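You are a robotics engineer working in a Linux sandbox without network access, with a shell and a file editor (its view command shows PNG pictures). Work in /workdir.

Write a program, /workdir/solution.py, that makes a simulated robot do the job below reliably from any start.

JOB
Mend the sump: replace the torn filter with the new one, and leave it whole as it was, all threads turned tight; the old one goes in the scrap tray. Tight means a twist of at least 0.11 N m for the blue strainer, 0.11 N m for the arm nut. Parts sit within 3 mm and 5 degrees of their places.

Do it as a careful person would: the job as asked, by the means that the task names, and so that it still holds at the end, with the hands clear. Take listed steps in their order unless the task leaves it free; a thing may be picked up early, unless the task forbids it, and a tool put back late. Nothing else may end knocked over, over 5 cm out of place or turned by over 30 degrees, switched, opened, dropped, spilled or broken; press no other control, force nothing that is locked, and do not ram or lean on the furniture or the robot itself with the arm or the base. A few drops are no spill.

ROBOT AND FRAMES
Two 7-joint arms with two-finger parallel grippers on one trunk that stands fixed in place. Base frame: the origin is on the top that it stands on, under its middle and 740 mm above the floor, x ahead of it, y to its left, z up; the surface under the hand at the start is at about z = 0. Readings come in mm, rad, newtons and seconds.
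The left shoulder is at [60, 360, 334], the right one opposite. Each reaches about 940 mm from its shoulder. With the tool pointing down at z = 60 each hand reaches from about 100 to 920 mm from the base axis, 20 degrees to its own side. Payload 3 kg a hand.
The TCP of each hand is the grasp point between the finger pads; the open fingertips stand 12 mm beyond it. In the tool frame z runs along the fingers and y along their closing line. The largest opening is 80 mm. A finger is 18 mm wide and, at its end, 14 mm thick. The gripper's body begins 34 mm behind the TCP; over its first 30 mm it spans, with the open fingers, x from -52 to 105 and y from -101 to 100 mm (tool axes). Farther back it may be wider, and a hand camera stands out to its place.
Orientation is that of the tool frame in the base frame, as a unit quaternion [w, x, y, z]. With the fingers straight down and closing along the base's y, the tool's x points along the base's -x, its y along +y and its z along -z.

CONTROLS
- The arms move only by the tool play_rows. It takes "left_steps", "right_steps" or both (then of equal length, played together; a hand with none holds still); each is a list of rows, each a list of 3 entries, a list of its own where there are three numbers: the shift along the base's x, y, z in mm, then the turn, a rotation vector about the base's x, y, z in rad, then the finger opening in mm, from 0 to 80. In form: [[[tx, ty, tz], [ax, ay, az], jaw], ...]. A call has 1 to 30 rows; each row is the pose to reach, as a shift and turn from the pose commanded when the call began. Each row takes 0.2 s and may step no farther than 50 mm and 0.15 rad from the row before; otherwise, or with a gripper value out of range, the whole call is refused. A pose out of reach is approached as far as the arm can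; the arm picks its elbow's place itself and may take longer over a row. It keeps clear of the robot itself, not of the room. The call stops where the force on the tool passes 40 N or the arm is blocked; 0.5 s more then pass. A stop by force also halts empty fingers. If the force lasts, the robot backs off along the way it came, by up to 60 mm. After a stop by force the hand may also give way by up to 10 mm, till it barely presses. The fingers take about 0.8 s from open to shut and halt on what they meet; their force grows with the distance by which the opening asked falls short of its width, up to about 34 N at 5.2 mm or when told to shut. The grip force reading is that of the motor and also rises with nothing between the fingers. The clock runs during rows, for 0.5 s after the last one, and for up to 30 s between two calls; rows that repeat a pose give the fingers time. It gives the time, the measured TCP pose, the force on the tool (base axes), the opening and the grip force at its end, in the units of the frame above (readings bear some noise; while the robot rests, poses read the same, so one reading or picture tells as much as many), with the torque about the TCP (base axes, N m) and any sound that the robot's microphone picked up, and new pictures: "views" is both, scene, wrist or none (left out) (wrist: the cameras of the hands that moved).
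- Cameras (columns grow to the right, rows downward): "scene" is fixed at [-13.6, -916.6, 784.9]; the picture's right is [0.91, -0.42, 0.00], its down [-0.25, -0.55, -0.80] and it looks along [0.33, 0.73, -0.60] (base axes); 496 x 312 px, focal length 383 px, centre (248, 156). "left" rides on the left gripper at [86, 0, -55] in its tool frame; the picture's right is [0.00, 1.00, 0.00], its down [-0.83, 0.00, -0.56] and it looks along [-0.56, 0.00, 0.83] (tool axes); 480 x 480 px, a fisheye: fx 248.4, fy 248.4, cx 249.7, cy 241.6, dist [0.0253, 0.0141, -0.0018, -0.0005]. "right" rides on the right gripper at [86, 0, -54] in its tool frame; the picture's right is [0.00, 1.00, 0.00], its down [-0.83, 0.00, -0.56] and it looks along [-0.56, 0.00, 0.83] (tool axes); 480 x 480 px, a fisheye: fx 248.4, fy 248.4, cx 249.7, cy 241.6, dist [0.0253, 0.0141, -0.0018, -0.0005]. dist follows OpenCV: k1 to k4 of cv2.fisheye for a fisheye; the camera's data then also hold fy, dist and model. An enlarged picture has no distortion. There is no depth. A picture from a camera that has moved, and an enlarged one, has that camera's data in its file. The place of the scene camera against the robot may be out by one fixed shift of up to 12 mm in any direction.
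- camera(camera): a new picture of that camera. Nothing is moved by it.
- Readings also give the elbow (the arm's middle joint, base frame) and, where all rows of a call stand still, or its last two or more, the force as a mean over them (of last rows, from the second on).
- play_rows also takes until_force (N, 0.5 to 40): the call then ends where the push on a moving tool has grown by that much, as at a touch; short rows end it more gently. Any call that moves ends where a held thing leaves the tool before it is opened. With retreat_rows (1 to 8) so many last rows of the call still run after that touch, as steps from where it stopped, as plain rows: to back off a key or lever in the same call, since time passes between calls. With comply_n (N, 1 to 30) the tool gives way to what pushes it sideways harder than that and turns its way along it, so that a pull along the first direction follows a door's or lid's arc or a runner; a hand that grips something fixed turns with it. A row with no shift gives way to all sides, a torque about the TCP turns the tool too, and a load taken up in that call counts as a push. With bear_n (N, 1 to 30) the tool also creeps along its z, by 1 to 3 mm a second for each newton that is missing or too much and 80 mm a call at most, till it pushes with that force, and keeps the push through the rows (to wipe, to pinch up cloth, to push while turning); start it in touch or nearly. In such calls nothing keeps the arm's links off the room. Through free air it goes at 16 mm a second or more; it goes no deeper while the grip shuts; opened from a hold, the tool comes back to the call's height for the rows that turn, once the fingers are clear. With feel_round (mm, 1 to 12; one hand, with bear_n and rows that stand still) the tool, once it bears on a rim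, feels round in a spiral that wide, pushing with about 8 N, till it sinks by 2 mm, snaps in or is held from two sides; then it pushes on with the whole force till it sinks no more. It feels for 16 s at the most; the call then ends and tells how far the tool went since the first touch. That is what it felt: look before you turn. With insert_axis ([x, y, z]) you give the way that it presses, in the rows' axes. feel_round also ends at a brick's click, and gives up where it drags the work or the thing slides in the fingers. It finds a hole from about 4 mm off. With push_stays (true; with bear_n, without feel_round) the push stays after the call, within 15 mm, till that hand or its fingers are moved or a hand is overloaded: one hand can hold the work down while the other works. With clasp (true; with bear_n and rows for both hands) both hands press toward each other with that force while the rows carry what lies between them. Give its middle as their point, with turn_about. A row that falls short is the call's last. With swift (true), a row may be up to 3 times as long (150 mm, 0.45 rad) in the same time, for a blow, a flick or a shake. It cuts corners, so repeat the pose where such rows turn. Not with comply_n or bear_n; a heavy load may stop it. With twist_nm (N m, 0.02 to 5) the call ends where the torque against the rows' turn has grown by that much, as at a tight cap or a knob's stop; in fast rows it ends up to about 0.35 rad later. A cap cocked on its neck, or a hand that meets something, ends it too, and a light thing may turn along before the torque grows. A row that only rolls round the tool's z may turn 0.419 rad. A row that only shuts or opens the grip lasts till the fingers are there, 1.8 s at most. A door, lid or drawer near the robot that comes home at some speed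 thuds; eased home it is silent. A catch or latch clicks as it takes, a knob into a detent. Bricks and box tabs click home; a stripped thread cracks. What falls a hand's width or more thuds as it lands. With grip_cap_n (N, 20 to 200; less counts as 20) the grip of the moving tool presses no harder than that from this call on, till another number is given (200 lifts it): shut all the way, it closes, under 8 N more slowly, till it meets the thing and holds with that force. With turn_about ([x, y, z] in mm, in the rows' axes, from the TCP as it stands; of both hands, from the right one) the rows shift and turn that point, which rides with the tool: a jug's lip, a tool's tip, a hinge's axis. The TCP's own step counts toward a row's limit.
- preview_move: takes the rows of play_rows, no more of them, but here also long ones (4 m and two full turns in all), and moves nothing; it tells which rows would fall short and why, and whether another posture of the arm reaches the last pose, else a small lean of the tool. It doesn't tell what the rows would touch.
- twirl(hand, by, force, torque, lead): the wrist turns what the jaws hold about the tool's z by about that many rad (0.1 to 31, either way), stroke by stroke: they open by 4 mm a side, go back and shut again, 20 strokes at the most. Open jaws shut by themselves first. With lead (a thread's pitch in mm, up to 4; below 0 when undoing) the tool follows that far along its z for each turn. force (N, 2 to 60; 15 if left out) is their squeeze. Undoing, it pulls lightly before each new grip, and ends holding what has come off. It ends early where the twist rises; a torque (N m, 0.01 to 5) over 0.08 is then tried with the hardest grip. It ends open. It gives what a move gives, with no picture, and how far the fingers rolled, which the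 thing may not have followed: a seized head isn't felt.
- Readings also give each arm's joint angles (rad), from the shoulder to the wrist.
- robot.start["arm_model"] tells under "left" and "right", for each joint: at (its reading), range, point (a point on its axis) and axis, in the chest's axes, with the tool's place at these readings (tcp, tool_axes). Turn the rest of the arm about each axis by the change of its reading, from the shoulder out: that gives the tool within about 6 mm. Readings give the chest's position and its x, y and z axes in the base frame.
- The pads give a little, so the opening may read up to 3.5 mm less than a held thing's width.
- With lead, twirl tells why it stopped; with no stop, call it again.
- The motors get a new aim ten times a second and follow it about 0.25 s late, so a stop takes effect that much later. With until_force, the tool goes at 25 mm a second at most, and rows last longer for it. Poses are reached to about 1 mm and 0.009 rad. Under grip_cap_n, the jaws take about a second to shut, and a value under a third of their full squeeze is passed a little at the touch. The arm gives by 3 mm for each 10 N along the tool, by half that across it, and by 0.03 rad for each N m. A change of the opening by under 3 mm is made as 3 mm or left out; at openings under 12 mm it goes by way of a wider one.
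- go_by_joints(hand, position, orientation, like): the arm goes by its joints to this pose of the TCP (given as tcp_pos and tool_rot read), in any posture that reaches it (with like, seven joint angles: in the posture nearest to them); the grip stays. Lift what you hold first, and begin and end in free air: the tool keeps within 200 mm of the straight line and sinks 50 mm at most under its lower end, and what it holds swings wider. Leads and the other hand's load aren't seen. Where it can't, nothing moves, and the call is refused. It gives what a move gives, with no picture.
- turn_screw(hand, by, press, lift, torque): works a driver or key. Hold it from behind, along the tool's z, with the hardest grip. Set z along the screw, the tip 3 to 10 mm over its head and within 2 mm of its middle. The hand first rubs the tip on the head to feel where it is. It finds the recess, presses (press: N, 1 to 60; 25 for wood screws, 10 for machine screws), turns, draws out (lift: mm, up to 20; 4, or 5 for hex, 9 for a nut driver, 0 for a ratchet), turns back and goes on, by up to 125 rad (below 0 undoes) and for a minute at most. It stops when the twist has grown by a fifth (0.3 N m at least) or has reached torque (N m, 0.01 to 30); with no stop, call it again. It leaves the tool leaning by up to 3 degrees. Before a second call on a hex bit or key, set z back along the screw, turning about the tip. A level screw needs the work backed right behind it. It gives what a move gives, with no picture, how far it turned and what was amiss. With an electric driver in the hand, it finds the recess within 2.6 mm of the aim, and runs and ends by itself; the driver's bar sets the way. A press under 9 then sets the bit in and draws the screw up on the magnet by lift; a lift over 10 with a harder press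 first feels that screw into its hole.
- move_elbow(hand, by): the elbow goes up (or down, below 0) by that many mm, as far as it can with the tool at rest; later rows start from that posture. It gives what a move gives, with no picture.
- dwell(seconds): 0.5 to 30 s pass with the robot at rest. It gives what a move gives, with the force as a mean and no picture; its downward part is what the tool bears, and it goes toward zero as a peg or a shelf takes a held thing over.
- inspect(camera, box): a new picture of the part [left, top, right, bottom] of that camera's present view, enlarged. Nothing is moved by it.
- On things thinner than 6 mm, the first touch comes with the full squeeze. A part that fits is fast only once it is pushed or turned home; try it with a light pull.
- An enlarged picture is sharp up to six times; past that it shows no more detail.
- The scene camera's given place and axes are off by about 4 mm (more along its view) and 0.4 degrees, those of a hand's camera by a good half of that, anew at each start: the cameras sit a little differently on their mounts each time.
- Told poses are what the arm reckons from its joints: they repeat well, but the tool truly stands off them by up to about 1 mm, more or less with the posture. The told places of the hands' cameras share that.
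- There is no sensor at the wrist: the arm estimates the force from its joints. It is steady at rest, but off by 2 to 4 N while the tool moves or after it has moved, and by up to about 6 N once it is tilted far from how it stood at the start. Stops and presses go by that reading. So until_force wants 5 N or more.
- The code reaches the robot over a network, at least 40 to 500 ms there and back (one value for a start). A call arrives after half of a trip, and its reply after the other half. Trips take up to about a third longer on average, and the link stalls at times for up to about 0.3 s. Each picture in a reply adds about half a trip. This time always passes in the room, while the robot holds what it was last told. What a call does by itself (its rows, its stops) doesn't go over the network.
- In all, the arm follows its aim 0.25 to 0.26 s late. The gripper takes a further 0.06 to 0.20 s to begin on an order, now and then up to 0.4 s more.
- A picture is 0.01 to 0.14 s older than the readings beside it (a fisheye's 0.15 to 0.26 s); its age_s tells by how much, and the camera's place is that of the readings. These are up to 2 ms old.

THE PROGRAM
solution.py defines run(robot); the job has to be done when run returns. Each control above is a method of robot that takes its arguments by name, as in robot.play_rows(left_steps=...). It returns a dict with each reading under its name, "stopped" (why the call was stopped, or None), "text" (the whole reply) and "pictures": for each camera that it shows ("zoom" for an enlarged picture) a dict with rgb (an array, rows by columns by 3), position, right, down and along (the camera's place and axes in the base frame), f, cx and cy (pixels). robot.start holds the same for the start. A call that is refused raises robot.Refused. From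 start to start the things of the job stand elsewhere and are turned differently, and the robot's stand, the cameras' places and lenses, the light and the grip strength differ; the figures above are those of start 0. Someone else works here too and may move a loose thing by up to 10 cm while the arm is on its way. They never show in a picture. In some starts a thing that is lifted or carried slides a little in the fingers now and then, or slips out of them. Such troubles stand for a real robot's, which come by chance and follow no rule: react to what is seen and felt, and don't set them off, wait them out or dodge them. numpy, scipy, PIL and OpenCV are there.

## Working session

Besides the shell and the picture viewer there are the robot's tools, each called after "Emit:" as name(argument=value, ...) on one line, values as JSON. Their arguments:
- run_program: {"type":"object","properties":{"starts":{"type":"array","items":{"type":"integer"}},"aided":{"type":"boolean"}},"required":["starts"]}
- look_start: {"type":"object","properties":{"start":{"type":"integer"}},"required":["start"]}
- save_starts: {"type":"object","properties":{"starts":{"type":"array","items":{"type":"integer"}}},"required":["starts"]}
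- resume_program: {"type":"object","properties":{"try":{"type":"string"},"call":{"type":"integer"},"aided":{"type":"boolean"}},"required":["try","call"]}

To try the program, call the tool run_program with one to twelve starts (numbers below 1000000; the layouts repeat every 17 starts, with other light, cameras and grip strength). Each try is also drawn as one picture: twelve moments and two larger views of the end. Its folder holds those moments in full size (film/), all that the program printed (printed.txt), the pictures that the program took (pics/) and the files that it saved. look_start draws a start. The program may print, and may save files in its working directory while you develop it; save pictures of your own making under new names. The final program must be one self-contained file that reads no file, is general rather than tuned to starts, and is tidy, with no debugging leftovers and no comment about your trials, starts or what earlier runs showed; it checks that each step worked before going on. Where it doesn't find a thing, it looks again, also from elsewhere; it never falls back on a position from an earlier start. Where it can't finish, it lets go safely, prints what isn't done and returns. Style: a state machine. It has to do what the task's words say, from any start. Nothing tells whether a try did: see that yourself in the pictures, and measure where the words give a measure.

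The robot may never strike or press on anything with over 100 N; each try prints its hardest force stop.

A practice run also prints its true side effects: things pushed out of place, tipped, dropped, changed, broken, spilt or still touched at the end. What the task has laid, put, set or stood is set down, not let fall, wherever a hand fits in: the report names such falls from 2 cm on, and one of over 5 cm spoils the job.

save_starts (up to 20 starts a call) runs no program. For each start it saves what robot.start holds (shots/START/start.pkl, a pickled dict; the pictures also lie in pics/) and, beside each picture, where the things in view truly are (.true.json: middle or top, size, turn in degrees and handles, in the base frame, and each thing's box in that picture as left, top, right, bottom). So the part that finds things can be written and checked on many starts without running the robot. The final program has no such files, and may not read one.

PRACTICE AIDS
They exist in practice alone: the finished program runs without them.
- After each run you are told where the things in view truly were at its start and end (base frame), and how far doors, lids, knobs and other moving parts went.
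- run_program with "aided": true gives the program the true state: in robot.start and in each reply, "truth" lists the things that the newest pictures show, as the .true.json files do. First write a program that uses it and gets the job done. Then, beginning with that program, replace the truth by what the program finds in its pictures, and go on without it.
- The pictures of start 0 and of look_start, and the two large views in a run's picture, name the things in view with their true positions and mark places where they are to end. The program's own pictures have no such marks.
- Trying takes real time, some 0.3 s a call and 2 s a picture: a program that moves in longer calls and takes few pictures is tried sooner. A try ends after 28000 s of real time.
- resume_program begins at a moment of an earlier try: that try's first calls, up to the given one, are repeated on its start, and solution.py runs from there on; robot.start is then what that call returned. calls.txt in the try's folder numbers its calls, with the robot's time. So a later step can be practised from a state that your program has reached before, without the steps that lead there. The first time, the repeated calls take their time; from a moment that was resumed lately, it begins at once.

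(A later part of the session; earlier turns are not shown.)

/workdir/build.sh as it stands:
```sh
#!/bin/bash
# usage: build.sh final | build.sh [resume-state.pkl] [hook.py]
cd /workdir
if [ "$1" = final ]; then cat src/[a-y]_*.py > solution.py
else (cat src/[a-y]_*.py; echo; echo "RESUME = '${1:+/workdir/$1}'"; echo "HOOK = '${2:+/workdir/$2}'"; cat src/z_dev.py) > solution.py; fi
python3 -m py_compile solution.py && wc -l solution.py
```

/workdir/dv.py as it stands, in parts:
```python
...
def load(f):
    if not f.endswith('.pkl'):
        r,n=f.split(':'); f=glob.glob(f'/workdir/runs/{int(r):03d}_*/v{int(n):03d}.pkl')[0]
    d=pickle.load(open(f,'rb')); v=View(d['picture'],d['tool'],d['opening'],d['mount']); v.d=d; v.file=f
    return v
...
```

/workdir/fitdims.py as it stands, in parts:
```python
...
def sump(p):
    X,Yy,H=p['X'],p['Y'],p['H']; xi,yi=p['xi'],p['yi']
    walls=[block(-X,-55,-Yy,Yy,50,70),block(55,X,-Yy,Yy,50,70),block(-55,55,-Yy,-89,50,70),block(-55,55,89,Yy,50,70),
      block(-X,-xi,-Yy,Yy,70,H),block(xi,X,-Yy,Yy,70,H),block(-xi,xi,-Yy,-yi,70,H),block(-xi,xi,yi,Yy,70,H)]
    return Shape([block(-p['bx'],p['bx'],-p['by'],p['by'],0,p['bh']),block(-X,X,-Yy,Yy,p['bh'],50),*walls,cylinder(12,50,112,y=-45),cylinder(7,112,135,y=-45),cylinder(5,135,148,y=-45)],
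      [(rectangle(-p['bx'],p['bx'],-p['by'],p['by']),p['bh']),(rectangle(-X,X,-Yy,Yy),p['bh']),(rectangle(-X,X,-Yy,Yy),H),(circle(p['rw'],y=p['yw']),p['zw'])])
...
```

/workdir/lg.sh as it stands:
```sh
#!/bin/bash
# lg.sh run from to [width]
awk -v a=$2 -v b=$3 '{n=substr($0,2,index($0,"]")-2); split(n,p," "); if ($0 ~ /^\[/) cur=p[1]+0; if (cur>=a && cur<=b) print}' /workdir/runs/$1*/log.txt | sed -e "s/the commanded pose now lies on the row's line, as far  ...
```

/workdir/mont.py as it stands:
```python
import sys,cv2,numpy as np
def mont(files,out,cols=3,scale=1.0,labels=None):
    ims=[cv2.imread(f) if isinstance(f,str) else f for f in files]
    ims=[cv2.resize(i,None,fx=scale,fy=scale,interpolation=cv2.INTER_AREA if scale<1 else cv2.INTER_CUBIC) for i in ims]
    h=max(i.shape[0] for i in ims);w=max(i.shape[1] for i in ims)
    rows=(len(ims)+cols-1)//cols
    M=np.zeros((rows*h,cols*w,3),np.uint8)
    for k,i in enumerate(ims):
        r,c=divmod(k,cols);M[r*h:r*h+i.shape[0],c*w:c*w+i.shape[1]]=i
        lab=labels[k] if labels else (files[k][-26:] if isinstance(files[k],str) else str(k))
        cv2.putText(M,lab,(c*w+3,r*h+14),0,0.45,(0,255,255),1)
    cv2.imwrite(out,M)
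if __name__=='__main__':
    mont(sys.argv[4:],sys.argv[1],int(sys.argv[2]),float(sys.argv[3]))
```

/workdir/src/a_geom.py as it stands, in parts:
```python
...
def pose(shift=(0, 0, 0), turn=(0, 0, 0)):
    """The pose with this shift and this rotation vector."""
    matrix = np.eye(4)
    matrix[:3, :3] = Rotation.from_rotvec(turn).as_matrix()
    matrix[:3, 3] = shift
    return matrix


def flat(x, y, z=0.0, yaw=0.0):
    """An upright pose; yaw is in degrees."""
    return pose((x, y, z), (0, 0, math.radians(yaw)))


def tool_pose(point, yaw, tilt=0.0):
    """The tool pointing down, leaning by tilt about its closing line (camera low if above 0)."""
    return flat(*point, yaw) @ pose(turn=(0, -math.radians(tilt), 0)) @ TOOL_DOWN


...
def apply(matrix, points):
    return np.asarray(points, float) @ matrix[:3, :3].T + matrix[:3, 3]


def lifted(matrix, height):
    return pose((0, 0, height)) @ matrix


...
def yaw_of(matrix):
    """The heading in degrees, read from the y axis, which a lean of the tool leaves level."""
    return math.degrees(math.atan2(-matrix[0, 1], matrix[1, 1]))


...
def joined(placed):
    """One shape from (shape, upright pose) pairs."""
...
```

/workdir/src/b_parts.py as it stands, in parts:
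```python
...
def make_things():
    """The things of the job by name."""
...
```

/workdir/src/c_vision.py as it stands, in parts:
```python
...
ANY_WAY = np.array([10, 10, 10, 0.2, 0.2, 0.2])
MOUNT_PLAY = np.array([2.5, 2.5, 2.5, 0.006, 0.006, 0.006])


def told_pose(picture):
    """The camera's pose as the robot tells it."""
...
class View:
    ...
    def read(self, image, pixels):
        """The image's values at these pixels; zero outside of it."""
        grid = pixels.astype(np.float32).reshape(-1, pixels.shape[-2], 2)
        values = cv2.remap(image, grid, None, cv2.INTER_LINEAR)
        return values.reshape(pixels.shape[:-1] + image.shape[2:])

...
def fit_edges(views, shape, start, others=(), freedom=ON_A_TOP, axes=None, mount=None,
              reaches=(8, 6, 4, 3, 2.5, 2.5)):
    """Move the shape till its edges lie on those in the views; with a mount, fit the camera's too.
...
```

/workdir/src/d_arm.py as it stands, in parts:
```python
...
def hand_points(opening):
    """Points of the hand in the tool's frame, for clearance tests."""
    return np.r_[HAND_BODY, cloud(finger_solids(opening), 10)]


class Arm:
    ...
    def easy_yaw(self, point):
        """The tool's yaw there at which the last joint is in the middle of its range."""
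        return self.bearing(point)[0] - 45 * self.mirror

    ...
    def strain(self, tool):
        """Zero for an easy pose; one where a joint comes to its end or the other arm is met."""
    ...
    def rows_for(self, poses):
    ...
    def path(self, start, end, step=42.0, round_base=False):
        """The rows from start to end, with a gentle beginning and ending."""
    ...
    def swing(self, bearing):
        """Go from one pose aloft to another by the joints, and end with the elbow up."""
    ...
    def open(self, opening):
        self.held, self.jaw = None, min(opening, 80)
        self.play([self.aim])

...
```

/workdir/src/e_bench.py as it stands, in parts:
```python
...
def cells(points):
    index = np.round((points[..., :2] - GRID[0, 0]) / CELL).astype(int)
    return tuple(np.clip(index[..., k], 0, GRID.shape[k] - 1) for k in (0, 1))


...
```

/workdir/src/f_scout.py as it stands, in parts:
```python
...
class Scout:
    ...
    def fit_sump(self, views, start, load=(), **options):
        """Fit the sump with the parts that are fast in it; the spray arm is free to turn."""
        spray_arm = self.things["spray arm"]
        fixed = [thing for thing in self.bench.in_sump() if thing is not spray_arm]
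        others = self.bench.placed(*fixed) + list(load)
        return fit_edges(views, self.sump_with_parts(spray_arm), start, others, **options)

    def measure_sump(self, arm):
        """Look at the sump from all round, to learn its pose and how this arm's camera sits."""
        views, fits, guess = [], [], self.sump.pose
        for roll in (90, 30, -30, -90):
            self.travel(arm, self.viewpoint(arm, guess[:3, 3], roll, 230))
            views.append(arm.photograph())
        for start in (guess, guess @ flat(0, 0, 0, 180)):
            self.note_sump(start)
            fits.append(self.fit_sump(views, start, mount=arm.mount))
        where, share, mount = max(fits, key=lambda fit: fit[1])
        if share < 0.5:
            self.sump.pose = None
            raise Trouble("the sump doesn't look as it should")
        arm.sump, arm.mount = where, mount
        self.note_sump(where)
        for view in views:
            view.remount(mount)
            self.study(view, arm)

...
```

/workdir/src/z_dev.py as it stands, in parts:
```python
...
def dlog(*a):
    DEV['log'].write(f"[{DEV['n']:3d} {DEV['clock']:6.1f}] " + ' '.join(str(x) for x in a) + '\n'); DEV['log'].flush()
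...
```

View /tmp/m.png

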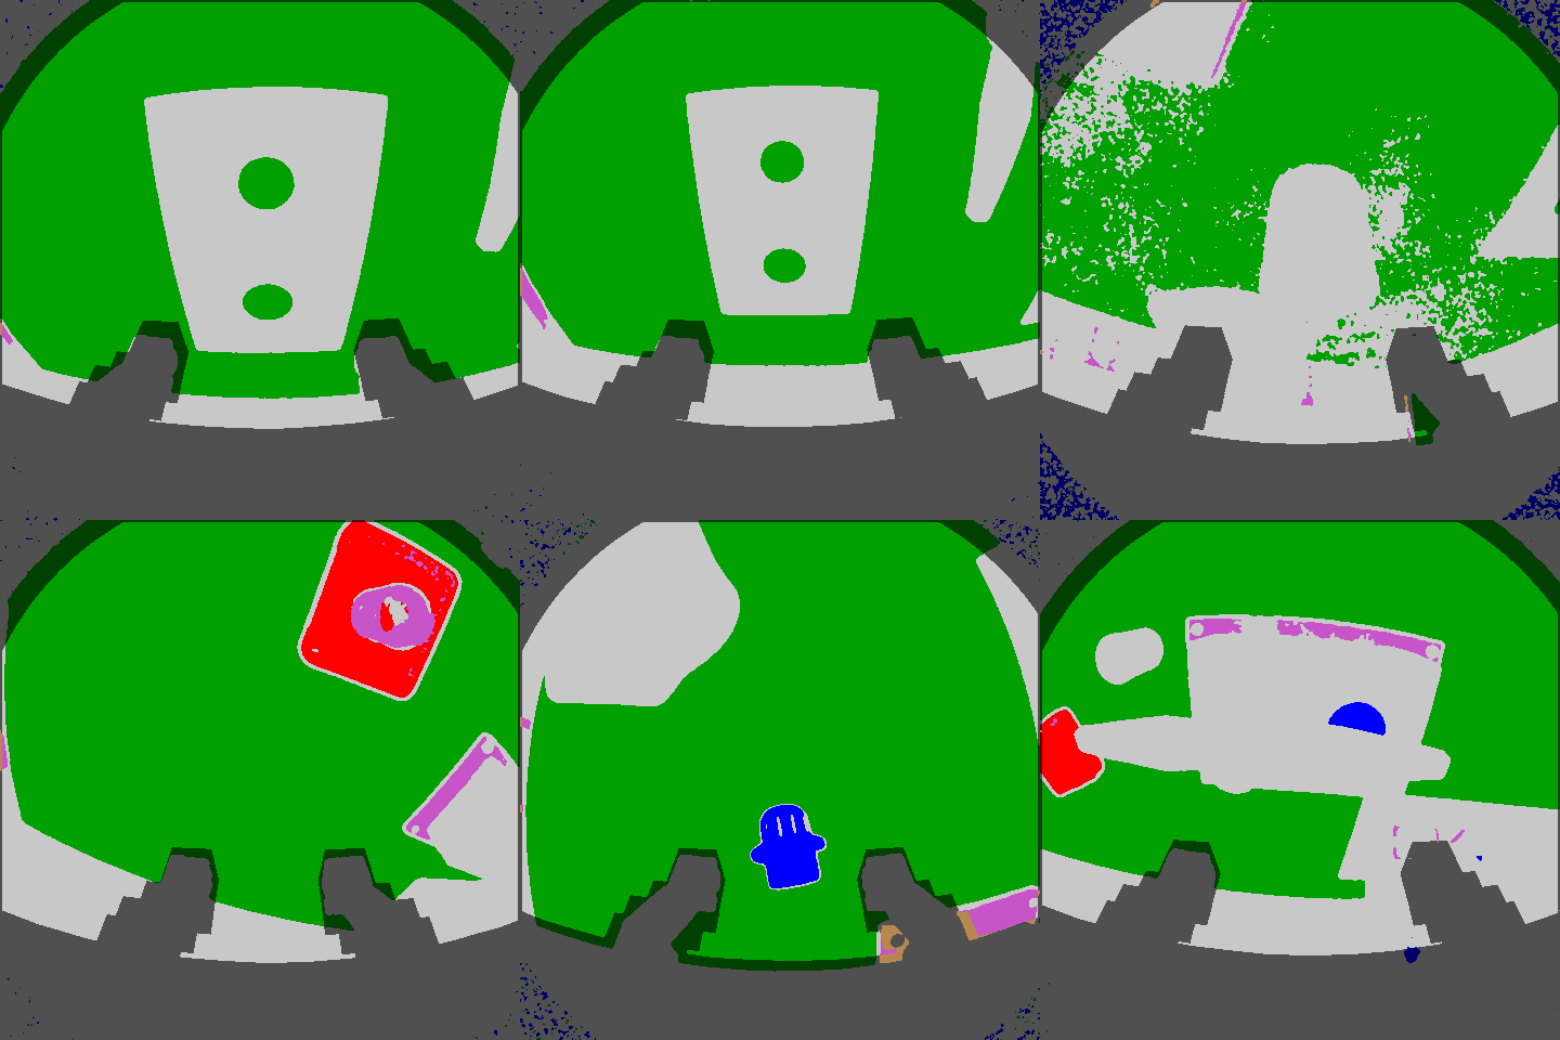

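```bash
cd /workdir && cat > ev_cal.py <<'E'
from dv import *
T=make_things()
def sumpshape(): return joined([(T['sump'].shape,np.eye(4))]+[(t.shape,t.seat) for t in T.values() if t.seated and t.name!='spray arm'])
SH=sumpshape()
def sets(runs):
    for r in sorted(sum([glob.glob(f'runs/{r}_*') for r in runs],[])):
        vs=[f for f in sorted(glob.glob(r+'/v0[0-4]*.pkl')) if pickle.load(open(f,'rb'))['callers'][0]=='measure_sump']
        for k in range(0,len(vs)-3,4): yield r,[load(f) for f in vs[k:k+4]]
if __name__=='__main__':
  rng=np.random.default_rng(0)
  for r,vs in sets(sys.argv[1:]):
    t=vs[0].d['truth']['steel screen']['centre']; out=[]
    for reaches in ((8,6,4,3,2.5,2.5),(14,12,10,8,6,4,3,2.5),(20,16,12,10,8,6,4,3,2.5),(12,12,12,8,8,8,6,6,4,3,2.5)):
        res=[]
        for k in range(5):
            g=vs[0].d['poses']['sump'] if k==0 else flat(t[0]+7*math.cos(k*1.57+.5),t[1]+7*math.sin(k*1.57+.5),0,(-1)**k)
            if abs(yaw_of(g))>90: g=g@flat(0,0,0,180)
            w,sh,m=fit_edges(vs,SH,g,[(T['spray arm'].shape,g@T['spray arm'].seat)],mount=np.eye(4),reaches=reaches)
            res.append(sh)
        out.append(' '.join('%.2f'%x for x in res))
    print(r[5:],vs[0].d['side'][0],' | '.join(out),m[:3,3].round(1),(w[:2,3]-t[:2]).round(1),flush=True)
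E
time python3 ev_cal.py 025
```

```text
025_start32 r 0.50 0.61 0.53 0.67 0.51 | 0.87 0.88 0.86 0.88 0.86 | 0.87 0.88 0.86 0.88 0.86 | 0.87 0.88 0.86 0.88 0.86 [ 2.3 -2.5 -1. ] [-0.   0.5]
025_start32 l 0.88 0.65 0.61 0.59 0.49 | 0.87 0.87 0.85 0.86 0.85 | 0.87 0.87 0.85 0.86 0.86 | 0.87 0.88 0.85 0.86 0.85 [ 1.7 -0.6  6.1] [-0.6  0.2]
025_start33 r 0.89 0.66 0.52 0.88 0.54 | 0.89 0.88 0.86 0.88 0.87 | 0.89 0.88 0.86 0.88 0.86 | 0.89 0.88 0.86 0.88 0.86 [ 1.4  2.9 -0.1] [ 0.3 -0.9]
025_start33 l 0.91 0.90 0.52 0.59 0.60 | 0.91 0.90 0.88 0.90 0.89 | 0.91 0.90 0.88 0.90 0.89 | 0.91 0.90 0.88 0.90 0.89 [ 0.4  0.3 -0.8] [0.  0.1]
025_start34 r 0.86 0.53 0.57 0.73 0.74 | 0.86 0.85 0.84 0.85 0.84 | 0.86 0.85 0.84 0.85 0.84 | 0.86 0.85 0.84 0.85 0.84 [ 2.1 -2.8  0.8] [0.5 0.4]
025_start34 l 0.90 0.90 0.69 0.61 0.65 | 0.90 0.89 0.87 0.89 0.89 | 0.90 0.90 0.87 0.89 0.89 | 0.90 0.89 0.87 0.89 0.89 [-0.1 -0.2 -0.5] [0.4 0.4]
025_start35 r 0.90 0.57 0.47 0.64 0.88 | 0.90 0.89 0.87 0.89 0.88 | 0.90 0.89 0.87 0.89 0.88 | 0.90 0.89 0.88 0.89 0.88 [ 3.5 -1.3  0. ] [1.  0.6]
025_start35 l 0.88 0.87 0.61 0.54 0.46 | 0.88 0.87 0.85 0.86 0.86 | 0.88 0.87 0.85 0.86 0.86 | 0.88 0.87 0.85 0.87 0.86 [-0.1 -1.2 -0.8] [0.  0.4]
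025_start36 r 0.85 0.55 0.63 0.84 0.48 | 0.85 0.84 0.83 0.84 0.82 | 0.85 0.84 0.83 0.84 0.82 | 0.85 0.84 0.83 0.84 0.82 [ 2.1 -1.6  1.3] [-0.3 -0.8]
025_start36 l 0.89 0.88 0.85 0.55 0.60 | 0.89 0.88 0.87 0.88 0.87 | 0.89 0.88 0.87 0.88 0.87 | 0.89 0.88 0.87 0.87 0.87 [-0.4 -1.  -1.1] [-0.2 -0.4]
025_start37 r 0.89 0.67 0.63 0.64 0.43 | 0.88 0.88 0.87 0.87 0.86 | 0.88 0.88 0.87 0.87 0.86 | 0.88 0.88 0.86 0.87 0.86 [-1.2  1.9  2.2] [-0.1  0.8]
025_start37 l 0.90 0.89 0.66 0.64 0.65 | 0.89 0.88 0.86 0.87 0.87 | 0.89 0.88 0.87 0.87 0.87 | 0.89 0.89 0.86 0.87 0.87 [ 1.6 -1.5  1.7] [-0.4 -0.3]
025_start38 r 0.87 0.51 0.84 0.56 0.46 | 0.86 0.85 0.84 0.85 0.84 | 0.86 0.85 0.84 0.85 0.84 | 0.86 0.85 0.84 0.85 0.84 [-2.6 -2.5  1.9] [-0.6 -0.6]
025_start38 l 0.91 0.55 0.42 0.53 0.54 | 0.90 0.90 0.87 0.89 0.88 | 0.90 0.90 0.87 0.89 0.88 | 0.90 0.90 0.87 0.89 0.88 [-2.9 -3.7  3.1] [0.  0.4]
025_start39 r 0.90 0.58 0.65 0.71 0.53 | 0.90 0.89 0.88 0.88 0.87 | 0.90 0.89 0.88 0.88 0.87 | 0.90 0.89 0.88 0.88 0.87 [ 1.4 -0.7  0.8] [-0.3  1.1]
025_start39 l 0.92 0.91 0.79 0.54 0.60 | 0.91 0.91 0.89 0.90 0.89 | 0.92 0.91 0.89 0.89 0.89 | 0.91 0.91 0.89 0.89 0.89 [-1.8  0.6 -1.8] [-0.7  0. ]
025_start40 r 0.89 0.76 0.71 0.65 0.52 | 0.90 0.89 0.88 0.88 0.87 | 0.90 0.89 0.88 0.88 0.87 | 0.89 0.89 0.88 0.88 0.87 [-1.  -1.8  0.1] [-0.6  0.2]
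025_start40 l 0.89 0.63 0.85 0.55 0.51 | 0.89 0.88 0.86 0.88 0.87 | 0.89 0.89 0.86 0.88 0.87 | 0.89 0.88 0.86 0.88 0.87 [-0.2 -2.  -1.1] [ 0.4 -0.8]
025_start41 r 0.89 0.57 0.65 0.52 0.52 | 0.89 0.88 0.87 0.88 0.86 | 0.89 0.88 0.87 0.88 0.86 | 0.89 0.88 0.87 0.88 0.86 [-0.5 -2.4 -0.2] [-0.4 -0.7]
025_start41 l 0.89 0.64 0.66 0.64 0.62 | 0.88 0.87 0.85 0.86 0.86 | 0.88 0.87 0.85 0.87 0.86 | 0.88 0.87 0.85 0.87 0.86 [ 0.7 -0.7  4.1] [-0.  -0.1]
025_start42 r 0.54 0.67 0.58 0.61 0.56 | 0.88 0.88 0.87 0.89 0.87 | 0.88 0.88 0.87 0.89 0.87 | 0.88 0.88 0.86 0.89 0.87 [-0.5  0.1  3.2] [0.7 0. ]
025_start42 l 0.90 0.90 0.41 0.51 0.48 | 0.90 0.90 0.88 0.89 0.89 | 0.90 0.90 0.88 0.89 0.89 | 0.90 0.90 0.88 0.90 0.89 [ 1.8 -3.7 -1.3] [0.4 0.4]
025_start43 r 0.89 0.89 0.55 0.62 0.49 | 0.89 0.89 0.87 0.89 0.88 | 0.89 0.89 0.87 0.89 0.88 | 0.89 0.89 0.87 0.89 0.88 [-0.9 -0.6 -6.6] [0.3 0.1]
025_start43 l 0.85 0.84 0.52 0.55 0.55 | 0.84 0.84 0.81 0.83 0.83 | 0.84 0.84 0.81 0.83 0.83 | 0.84 0.84 0.81 0.83 0.83 [ 0.1 -0.7 -0.7] [0.  0.2]
real	4m40.267s
user	4m32.242s
sys	0m0.178s
```

```bash
cd /workdir && ./lg.sh 025_start33 290 304 260 | sed 's/ J \[[^]]*\]//' | head -40; echo; ./lg.sh 025_start33 212 240 200 | sed 's/ J \[[^]]*\]//' | head -50
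```

```text
[290 602.5] follow r 3 (469.6 -388.0 115.2 y41.2 l0.2) F [0.07,-0.53,-0.78] Tz 0.2 o 74.0 
[291 602.5] photo sight<set_down<scrap
[291 602.5] sight [right,torn filter:(470.2 -388.4 4.0 y139.0 l0.0)] -> None 0.1s TRUE [471.0,-387.0,33.0] y-155.0 t0 [4.0,61.0]
[291 602.5] set_down [right,(469.3 -388.1 4.0 y119.8 l0.0)] -> None 0.4s
[291 602.5] STATE PUT_IN filter
[291 602.5] plan [filter:(144.9 -253.1 -0.0 y18.1 l0.0),(319.9 -9.9 12.0 y0.2 l0.0),True] -> [<left (144.9 -253.1 50.0 y-127.1 l20.0) 1.04>,<left (319.9 -9.9 64.0 y-89.8 l0.0) 0.01>] 0.0s
[293 606.9] follow r 11 (479.7 -360.1 449.7 y-0.1 l0.3) F [0.02,-0.33,-1.06] Tz 0.09 o 74.0 
[294 611.3] swing r 0 (-117.8 -740.5 449.8 y-115.2 l0.1) F [0.8,-0.2,-0.6] Tz -0.03 o 74.0 
[295 614.0] swing l 0 (479.7 360.4 450.4 y-0.0 l0.4) F [-0.8,0.5,0.3] Tz -0.08 o 74.0 
[296 614.0] preview_move ["left hand would fall short: row 25,26 (row 25: the arm would meet the robot's body; short by 22.0 mm and 0.0 rad; no clear posture reaches the last pose from here; it does with the tool turned by [-0.244,-0.035,0.07] rad about "]
[297 614.0] preview_move ["left hand would fall short: row 29,30 (row 29: the arm would meet the robot's body; short by 22.0 mm and 0.0 rad; no clear posture reaches the last pose from here; it does with the tool turned by [-0.244,-0.035,0.07] rad about "]
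[298 614.0] preview_move ["left hand would fall short: row 16 (row 16: the arm would meet the robot's body; short by 42.0 mm and 0.0 rad; no clear posture reaches the last pose from here; it does with the tool turned by [-0.244,-0.035,0.07] rad about the "]
[299 614.0] preview_move ["left hand would fall short: row 16 (row 16: the arm would meet the robot's body; short by 42.0 mm and 0.0 rad; no clear posture reaches the last pose from here; it does with the tool turned by [-0.244,-0.035,0.07] rad about the "]
[299 614.0] PRINT Trouble: there is no clear way for the left hand.
[299 614.0] STATE RECOVER 
[299 614.0] STATE PUT_IN filter
[299 614.0] plan [filter:(144.9 -253.1 -0.0 y18.1 l0.0),(319.9 -9.9 12.0 y0.2 l0.0),True] -> [<left (144.9 -253.1 50.0 y-157.1 l20.0) 1.13>,<left (319.9 -9.9 64.0 y-89.8 l0.0) 0.01>] 0.0s
[300 614.0] preview_move ["left hand would fall short: row 27,28 (row 27: the arm would meet the robot's body; short by 24.0 mm and 0.0 rad; no clear posture reaches the last pose from here; it does with the tool turned by [-0.227,-0.087,0.087] rad about"]
[301 614.0] preview_move ["left hand would fall short: row 29,30 (row 29: the arm would meet the robot's body; short by 24.0 mm and 0.0 rad; no clear posture reaches the last pose from here; it does with the tool turned by [-0.227,-0.087,0.087] rad about"]
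[302 614.0] preview_move ["left hand would fall short: row 17 (row 17: the arm would meet the robot's body; short by 43.0 mm and 0.0 rad; no clear posture reaches the last pose from here; it does with the tool turned by [-0.227,-0.087,0.087] rad about the"]
[303 614.0] preview_move ["left hand would fall short: row 17 (row 17: the arm would meet the robot's body; short by 43.0 mm and 0.0 rad; no clear posture reaches the last pose from here; it does with the tool turned by [-0.227,-0.087,0.087] rad about the"]
[303 614.0] PRINT Trouble: there is no clear way for the left hand.
[303 614.0] STATE RECOVER 
[303 614.0] STATE PUT_IN filter
[303 614.0] PRINT Trouble: no hand can get at the filter or its place.
[303 614.0] STATE RECOVER 
[303 614.0] STATE PUT_IN filter
[303 614.0] PRINT Trouble: no hand can get at the filter or its place.
[303 614.0] STATE RECOVER 
[303 614.0] STATE PUT_IN filter
[303 614.0] PRINT Trouble: no hand can get at the filter or its place.
[303 614.0] STATE RECOVER 
[303 614.0] STATE PUT_IN filter
[303 614.0] PRINT Trouble: no hand can get at the filter or its place.
[303 614.0] STATE RECOVER 
[303 614.0] STATE PUT_IN filter
[303 614.0] PRINT Trouble: no hand can get at the filter or its place.
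[303 614.0] STATE RECOVER 
[303 614.0] STATE PUT_IN filter
[303 614.0] PRINT Trouble: no hand can get at the filter or its place.

[213 433.7] follow r 19 (320.0 -53.8 132.5 y89.8 l0.1) F [1.56,-0.46,0.69] Tz 0.12 o 69.8 
[214 435.4] follow r 4 (320.3 -53.8 111.2 y89.8 l0.1) F [0.6,0.4,0.9] Tz -0.08 o 69.8 
[215 438.3] feel r 10 {uf: 7.0} (320.3 -53.6 87.2 y89.8 l0.1) F [1.4,-0.5,1.5] Tz 0.03 o 69.8 
[216 440.0] shut_on r 2 (320.1 -53.7 87.3 y89.8 l0.2) F [1.2,-0.57,1.69] Tz 0.06 o 49.6 
[217 442.7] feel r 22 {uf: 20} (320.4 -53.9 130.7 y89.8 l0.0) F [0.4,-0.8,-1.3] Tz 0.02 o 9.8 ['row 10: the held thing left the tool; the commanded pose is now the me
[218 445.6] after_slip r 0 {'seconds': 2} (320.3 -53.9 130.4 y90.0 l0.1) F [0.16,-1.38,-1.6] Tz 0.02 o 0.0 
[218 445.6] PRINT Trouble: the steel screen slipped in the right hand.
[218 445.6] STATE RECOVER 
[219 449.0] feel r 12 {uf: 12} (320.7 -53.9 162.3 y90.0 l0.1) F [0.4,-1.4,-0.7] Tz 0.04 o 0.0 
[219 449.0] STATE FIND steel screen
[221 451.6] follow r 6 (320.4 -51.0 250.3 y95.1 l0.3) F [1.45,0.04,-0.76] Tz 0.11 o 0.0 
[222 451.6] photo find<work<work
[222 451.6] locate [.,steel screen:None,[320.3 -50.9 112.9],250,[]] -> False 0.2s TRUE [319.0,-51.0,81.0] y-90.0 t0 [70.0,91.0]
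[222 451.6] locate [.,steel screen:None,[ 326.2 -135.5 306.5],600,[]] -> False 0.3s TRUE [319.0,-51.0,81.0] y-90.0 t0 [70.0,91.0]
[222 451.6] is_in_seat [.,steel screen:None] -> True 0.0s TRUE [319.0,-51.0,81.0] y-90.0 t0 [70.0,91.0]
[222 451.6] STATE TAKE_OFF steel screen
[222 451.6] plan [steel screen:(320.0 -49.9 70.0 y0.2 l0.0),None,False] -> [<right (320.0 -52.9 87.5 y90.2 l0.0) 0.00>,None] 0.0s
[224 455.6] follow r 6 (320.5 -53.9 132.7 y90.4 l0.0) F [0.59,-0.36,0.41] Tz 0.0 o 70.4 
[225 457.3] follow r 4 (320.3 -54.0 111.0 y90.4 l0.0) F [0.1,-0.3,0.8] Tz -0.04 o 70.4 
[226 460.2] feel r 10 {uf: 7.0} (320.4 -54.3 87.2 y90.0 l0.1) F [0.4,0.2,0.2] Tz 0.01 o 70.4 
[227 461.9] shut_on r 2 (320.5 -54.5 87.3 y90.0 l0.0) F [0.38,0.15,0.51] Tz -0.02 o 49.6 
[228 467.3] feel r 22 {uf: 20} (320.9 -53.9 169.3 y90.0 l0.0) F [0.9,0.2,-2.0] Tz -0.06 o 49.6 
[228 467.3] fetch [steel screen:None] -> right 0.1s
[228 467.3] spot [steel screen:None,(0.0 0.0 0.0 y-90.0 l0.0),[<right None inf>],[320.3 -53.9 169.5],[[ 490. -210. 0.]]] -> (570.0 -590.0 0.0 y-0.0 l0.0) 0.2s
[230 474.1] follow r 25 (569.8 -593.0 90.6 y90.0 l0.1) F [1.31,-0.96,-0.17] Tz -0.04 o 49.6 
[231 474.1] photo check_grip<set_down<put_aside steel screen believed (569.8 -590.0 73.1 y-0.0 l0.1) TRUE [570.0,-589.0,81.0] y-90.0 t1 [70.0,93.0]
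[231 474.1] seen_in_hand [.,right] -> [(569.6 -590.8 71.4 y-0.1 l0.5),0.83] 0.0s
[232 479.8] feel r 21 {uf: 7.0} (570.5 -593.5 19.7 y90.0 l0.0) F [-0.1,0.4,3.1] Tz -0.13 o 49.6 ["row 19: FORCE; "]
[233 481.1] open r 1 (570.5 -593.6 19.7 y90.0 l0.1) F [0.53,0.22,0.09] Tz -0.15 o 61.6 
[234 482.7] feel r 3 {uf: 5} (570.2 -593.4 15.4 y90.0 l0.0) F [1.7,-0.2,-0.7] Tz -0.08 o 61.6 
[235 484.0] open r 1 (570.2 -593.4 15.5 y90.0 l0.0) F [1.78,-0.2,-0.62] Tz -0.09 o 75.6 
[236 487.3] feel r 12 {uf: 12} (570.1 -593.3 47.3 y90.0 l0.0) F [1.8,-0.1,-0.6] Tz -0.07 o 75.6 
[238 489.4] follow r 3 (570.2 -593.0 86.1 y90.0 l0.0) F [0.57,-0.75,0.15] Tz -0.14 o 75.6 
[239 489.4] photo sight<set_down<put_aside
[239 489.4] sight [right,steel screen:(570.0 -591.2 -0.0 y0.1 l0.0)] -> None 0.1s TRUE [571.0,-590.0,11.0] y-90.0 t0 [0.0,21.0]
[239 489.4] set_down [right,(570.0 -590.0 0.0 y-0.0 l0.0)] -> None 0.5s
[239 489.4] STATE SCRAP torn filter
[239 489.4] plan [torn filter:(319.9 -9.9 12.0 y0.2 l0.0),(465.9 -389.6 4.0 y117.7 l0.0),False] -> [<left (319.9 -9.9 64.0 y-89.8 l0.0) 0.01>,<right (465.9 -389.6 56.0 y40.8 l0.0) 0.00>] 0.0s
```

```bash
cd /workdir && python3 - <<'E'
p='src/f_scout.py'; s=open(p).read()
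s=s.replace("fits.append(self.fit_sump(views, start, mount=arm.mount))","fits.append(self.fit_sump(views, start, mount=arm.mount, reaches=FROM_AFAR))").replace("if share < 0.5:\n            self.sump.pose = None","if share < 0.68:\n            self.sump.pose = None")
open(p,'w').write(s)
p='src/c_vision.py'; s=open(p).read()
s=s.replace("MOUNT_PLAY = np.array([2.5, 2.5, 2.5, 0.006, 0.006, 0.006])\n","MOUNT_PLAY = np.array([2.5, 2.5, 2.5, 0.006, 0.006, 0.006])\nFROM_AFAR = (18, 14, 12, 10, 8, 6, 4, 3, 2.5)             # how many pixels off an edge is sought, step by step\nFROM_NEAR = (4, 3, 2.5)\n")
open(p,'w').write(s)
E
cat > hook.py <<'E'
out=[]
for arm in job.arms[::-1]: arm.swing(arm.rest_bearing); arm.resting=True
for arm in job.arms:
    arm.swing(0)
    for P in ((145,-252),(100,-220),(190,-360)):
        lines=[]
        for tilt in (-65,-50,-35,-20,0,20,35):
            line=''
            for roll in range(-150,151,30):
                p=np.array([*P,50.]); tool=tool_pose(p,arm.easy_yaw(p)+roll,tilt)
                up=lifted(tool,110); mid=pose(((400-P[0])*.5,-P[1]*.5,0))@lifted(tool,200)
                way=arm.path(arm.aim,mid)+arm.path(mid,up)+arm.path(up,tool)
                rows=arm.rows_for(way)[::-math.ceil(len(way)/30)][::-1]
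                try: t=robot.r.preview_move(**{arm.side+'_steps':rows})['text']
                except Exception as e: t='REF'
                ok='every row is in reach' in t
                code='OK' if ok else 'rf' if t=='REF' else 'ap' if 'another posture' in t and 'no clear posture' not in t else 'bd' if 'body' in t else 'jt' if 'joint' in t else '--'
                col=job.bench.columns[cells(apply(tool,hand_points(68)))].any()
                line+=' %s%4.1f%s'%(code,max(arm.strain(tool),arm.strain(lifted(tool,100))),'c' if col else ' ')
                out.append((arm.side,P,tilt,roll,t))
            lines.append('%4d'%tilt+line)
        dlog(arm.side,P,'\n'+'\n'.join(lines))
    arm.swing(arm.rest_bearing)
pickle.dump(out,open('prev.pkl','wb'))
raise SystemExit
E
./build.sh "" hook.py
```

```text
1795 solution.py
```

Emit:
run_program(starts=[33], aided=true)

```text
start 33: the program ran to its end; ended at 232 s after 468 calls; force stops 0; side effects: none; picture: runs/026_start33/film.png
truly, at the start (base frame, mm): filter middle [145.0, -252.0, 29.0], turned 92.0 degrees; steel screen middle [320.0, -50.0, 81.0], turned -90.0 degrees; spray arm middle [320.0, -95.0, 123.0], turned -90.0 degrees; blue strainer middle [320.0, -10.0, 72.0], turned -90.0 degrees; arm nut middle [320.0, -95.0, 146.0], turned -90.0 degrees; scrap tray top [468.0, -386.0, 4.0], turned -58.0 degrees; sump leaflet middle [550.0, 134.0, 133.0], turned -81.0 degrees; scrap tray middle [468.0, -386.0, 14.0], turned -58.0 degrees
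truly, at the end (base frame, mm): filter middle [145.0, -252.0, 29.0], turned 92.0 degrees; steel screen middle [320.0, -50.0, 81.0], turned -90.0 degrees; spray arm middle [320.0, -95.0, 123.0], turned -90.0 degrees; blue strainer middle [320.0, -10.0, 72.0], turned -90.0 degrees; arm nut middle [320.0, -95.0, 146.0], turned -90.0 degrees; scrap tray top [468.0, -386.0, 4.0], turned -58.0 degrees
```

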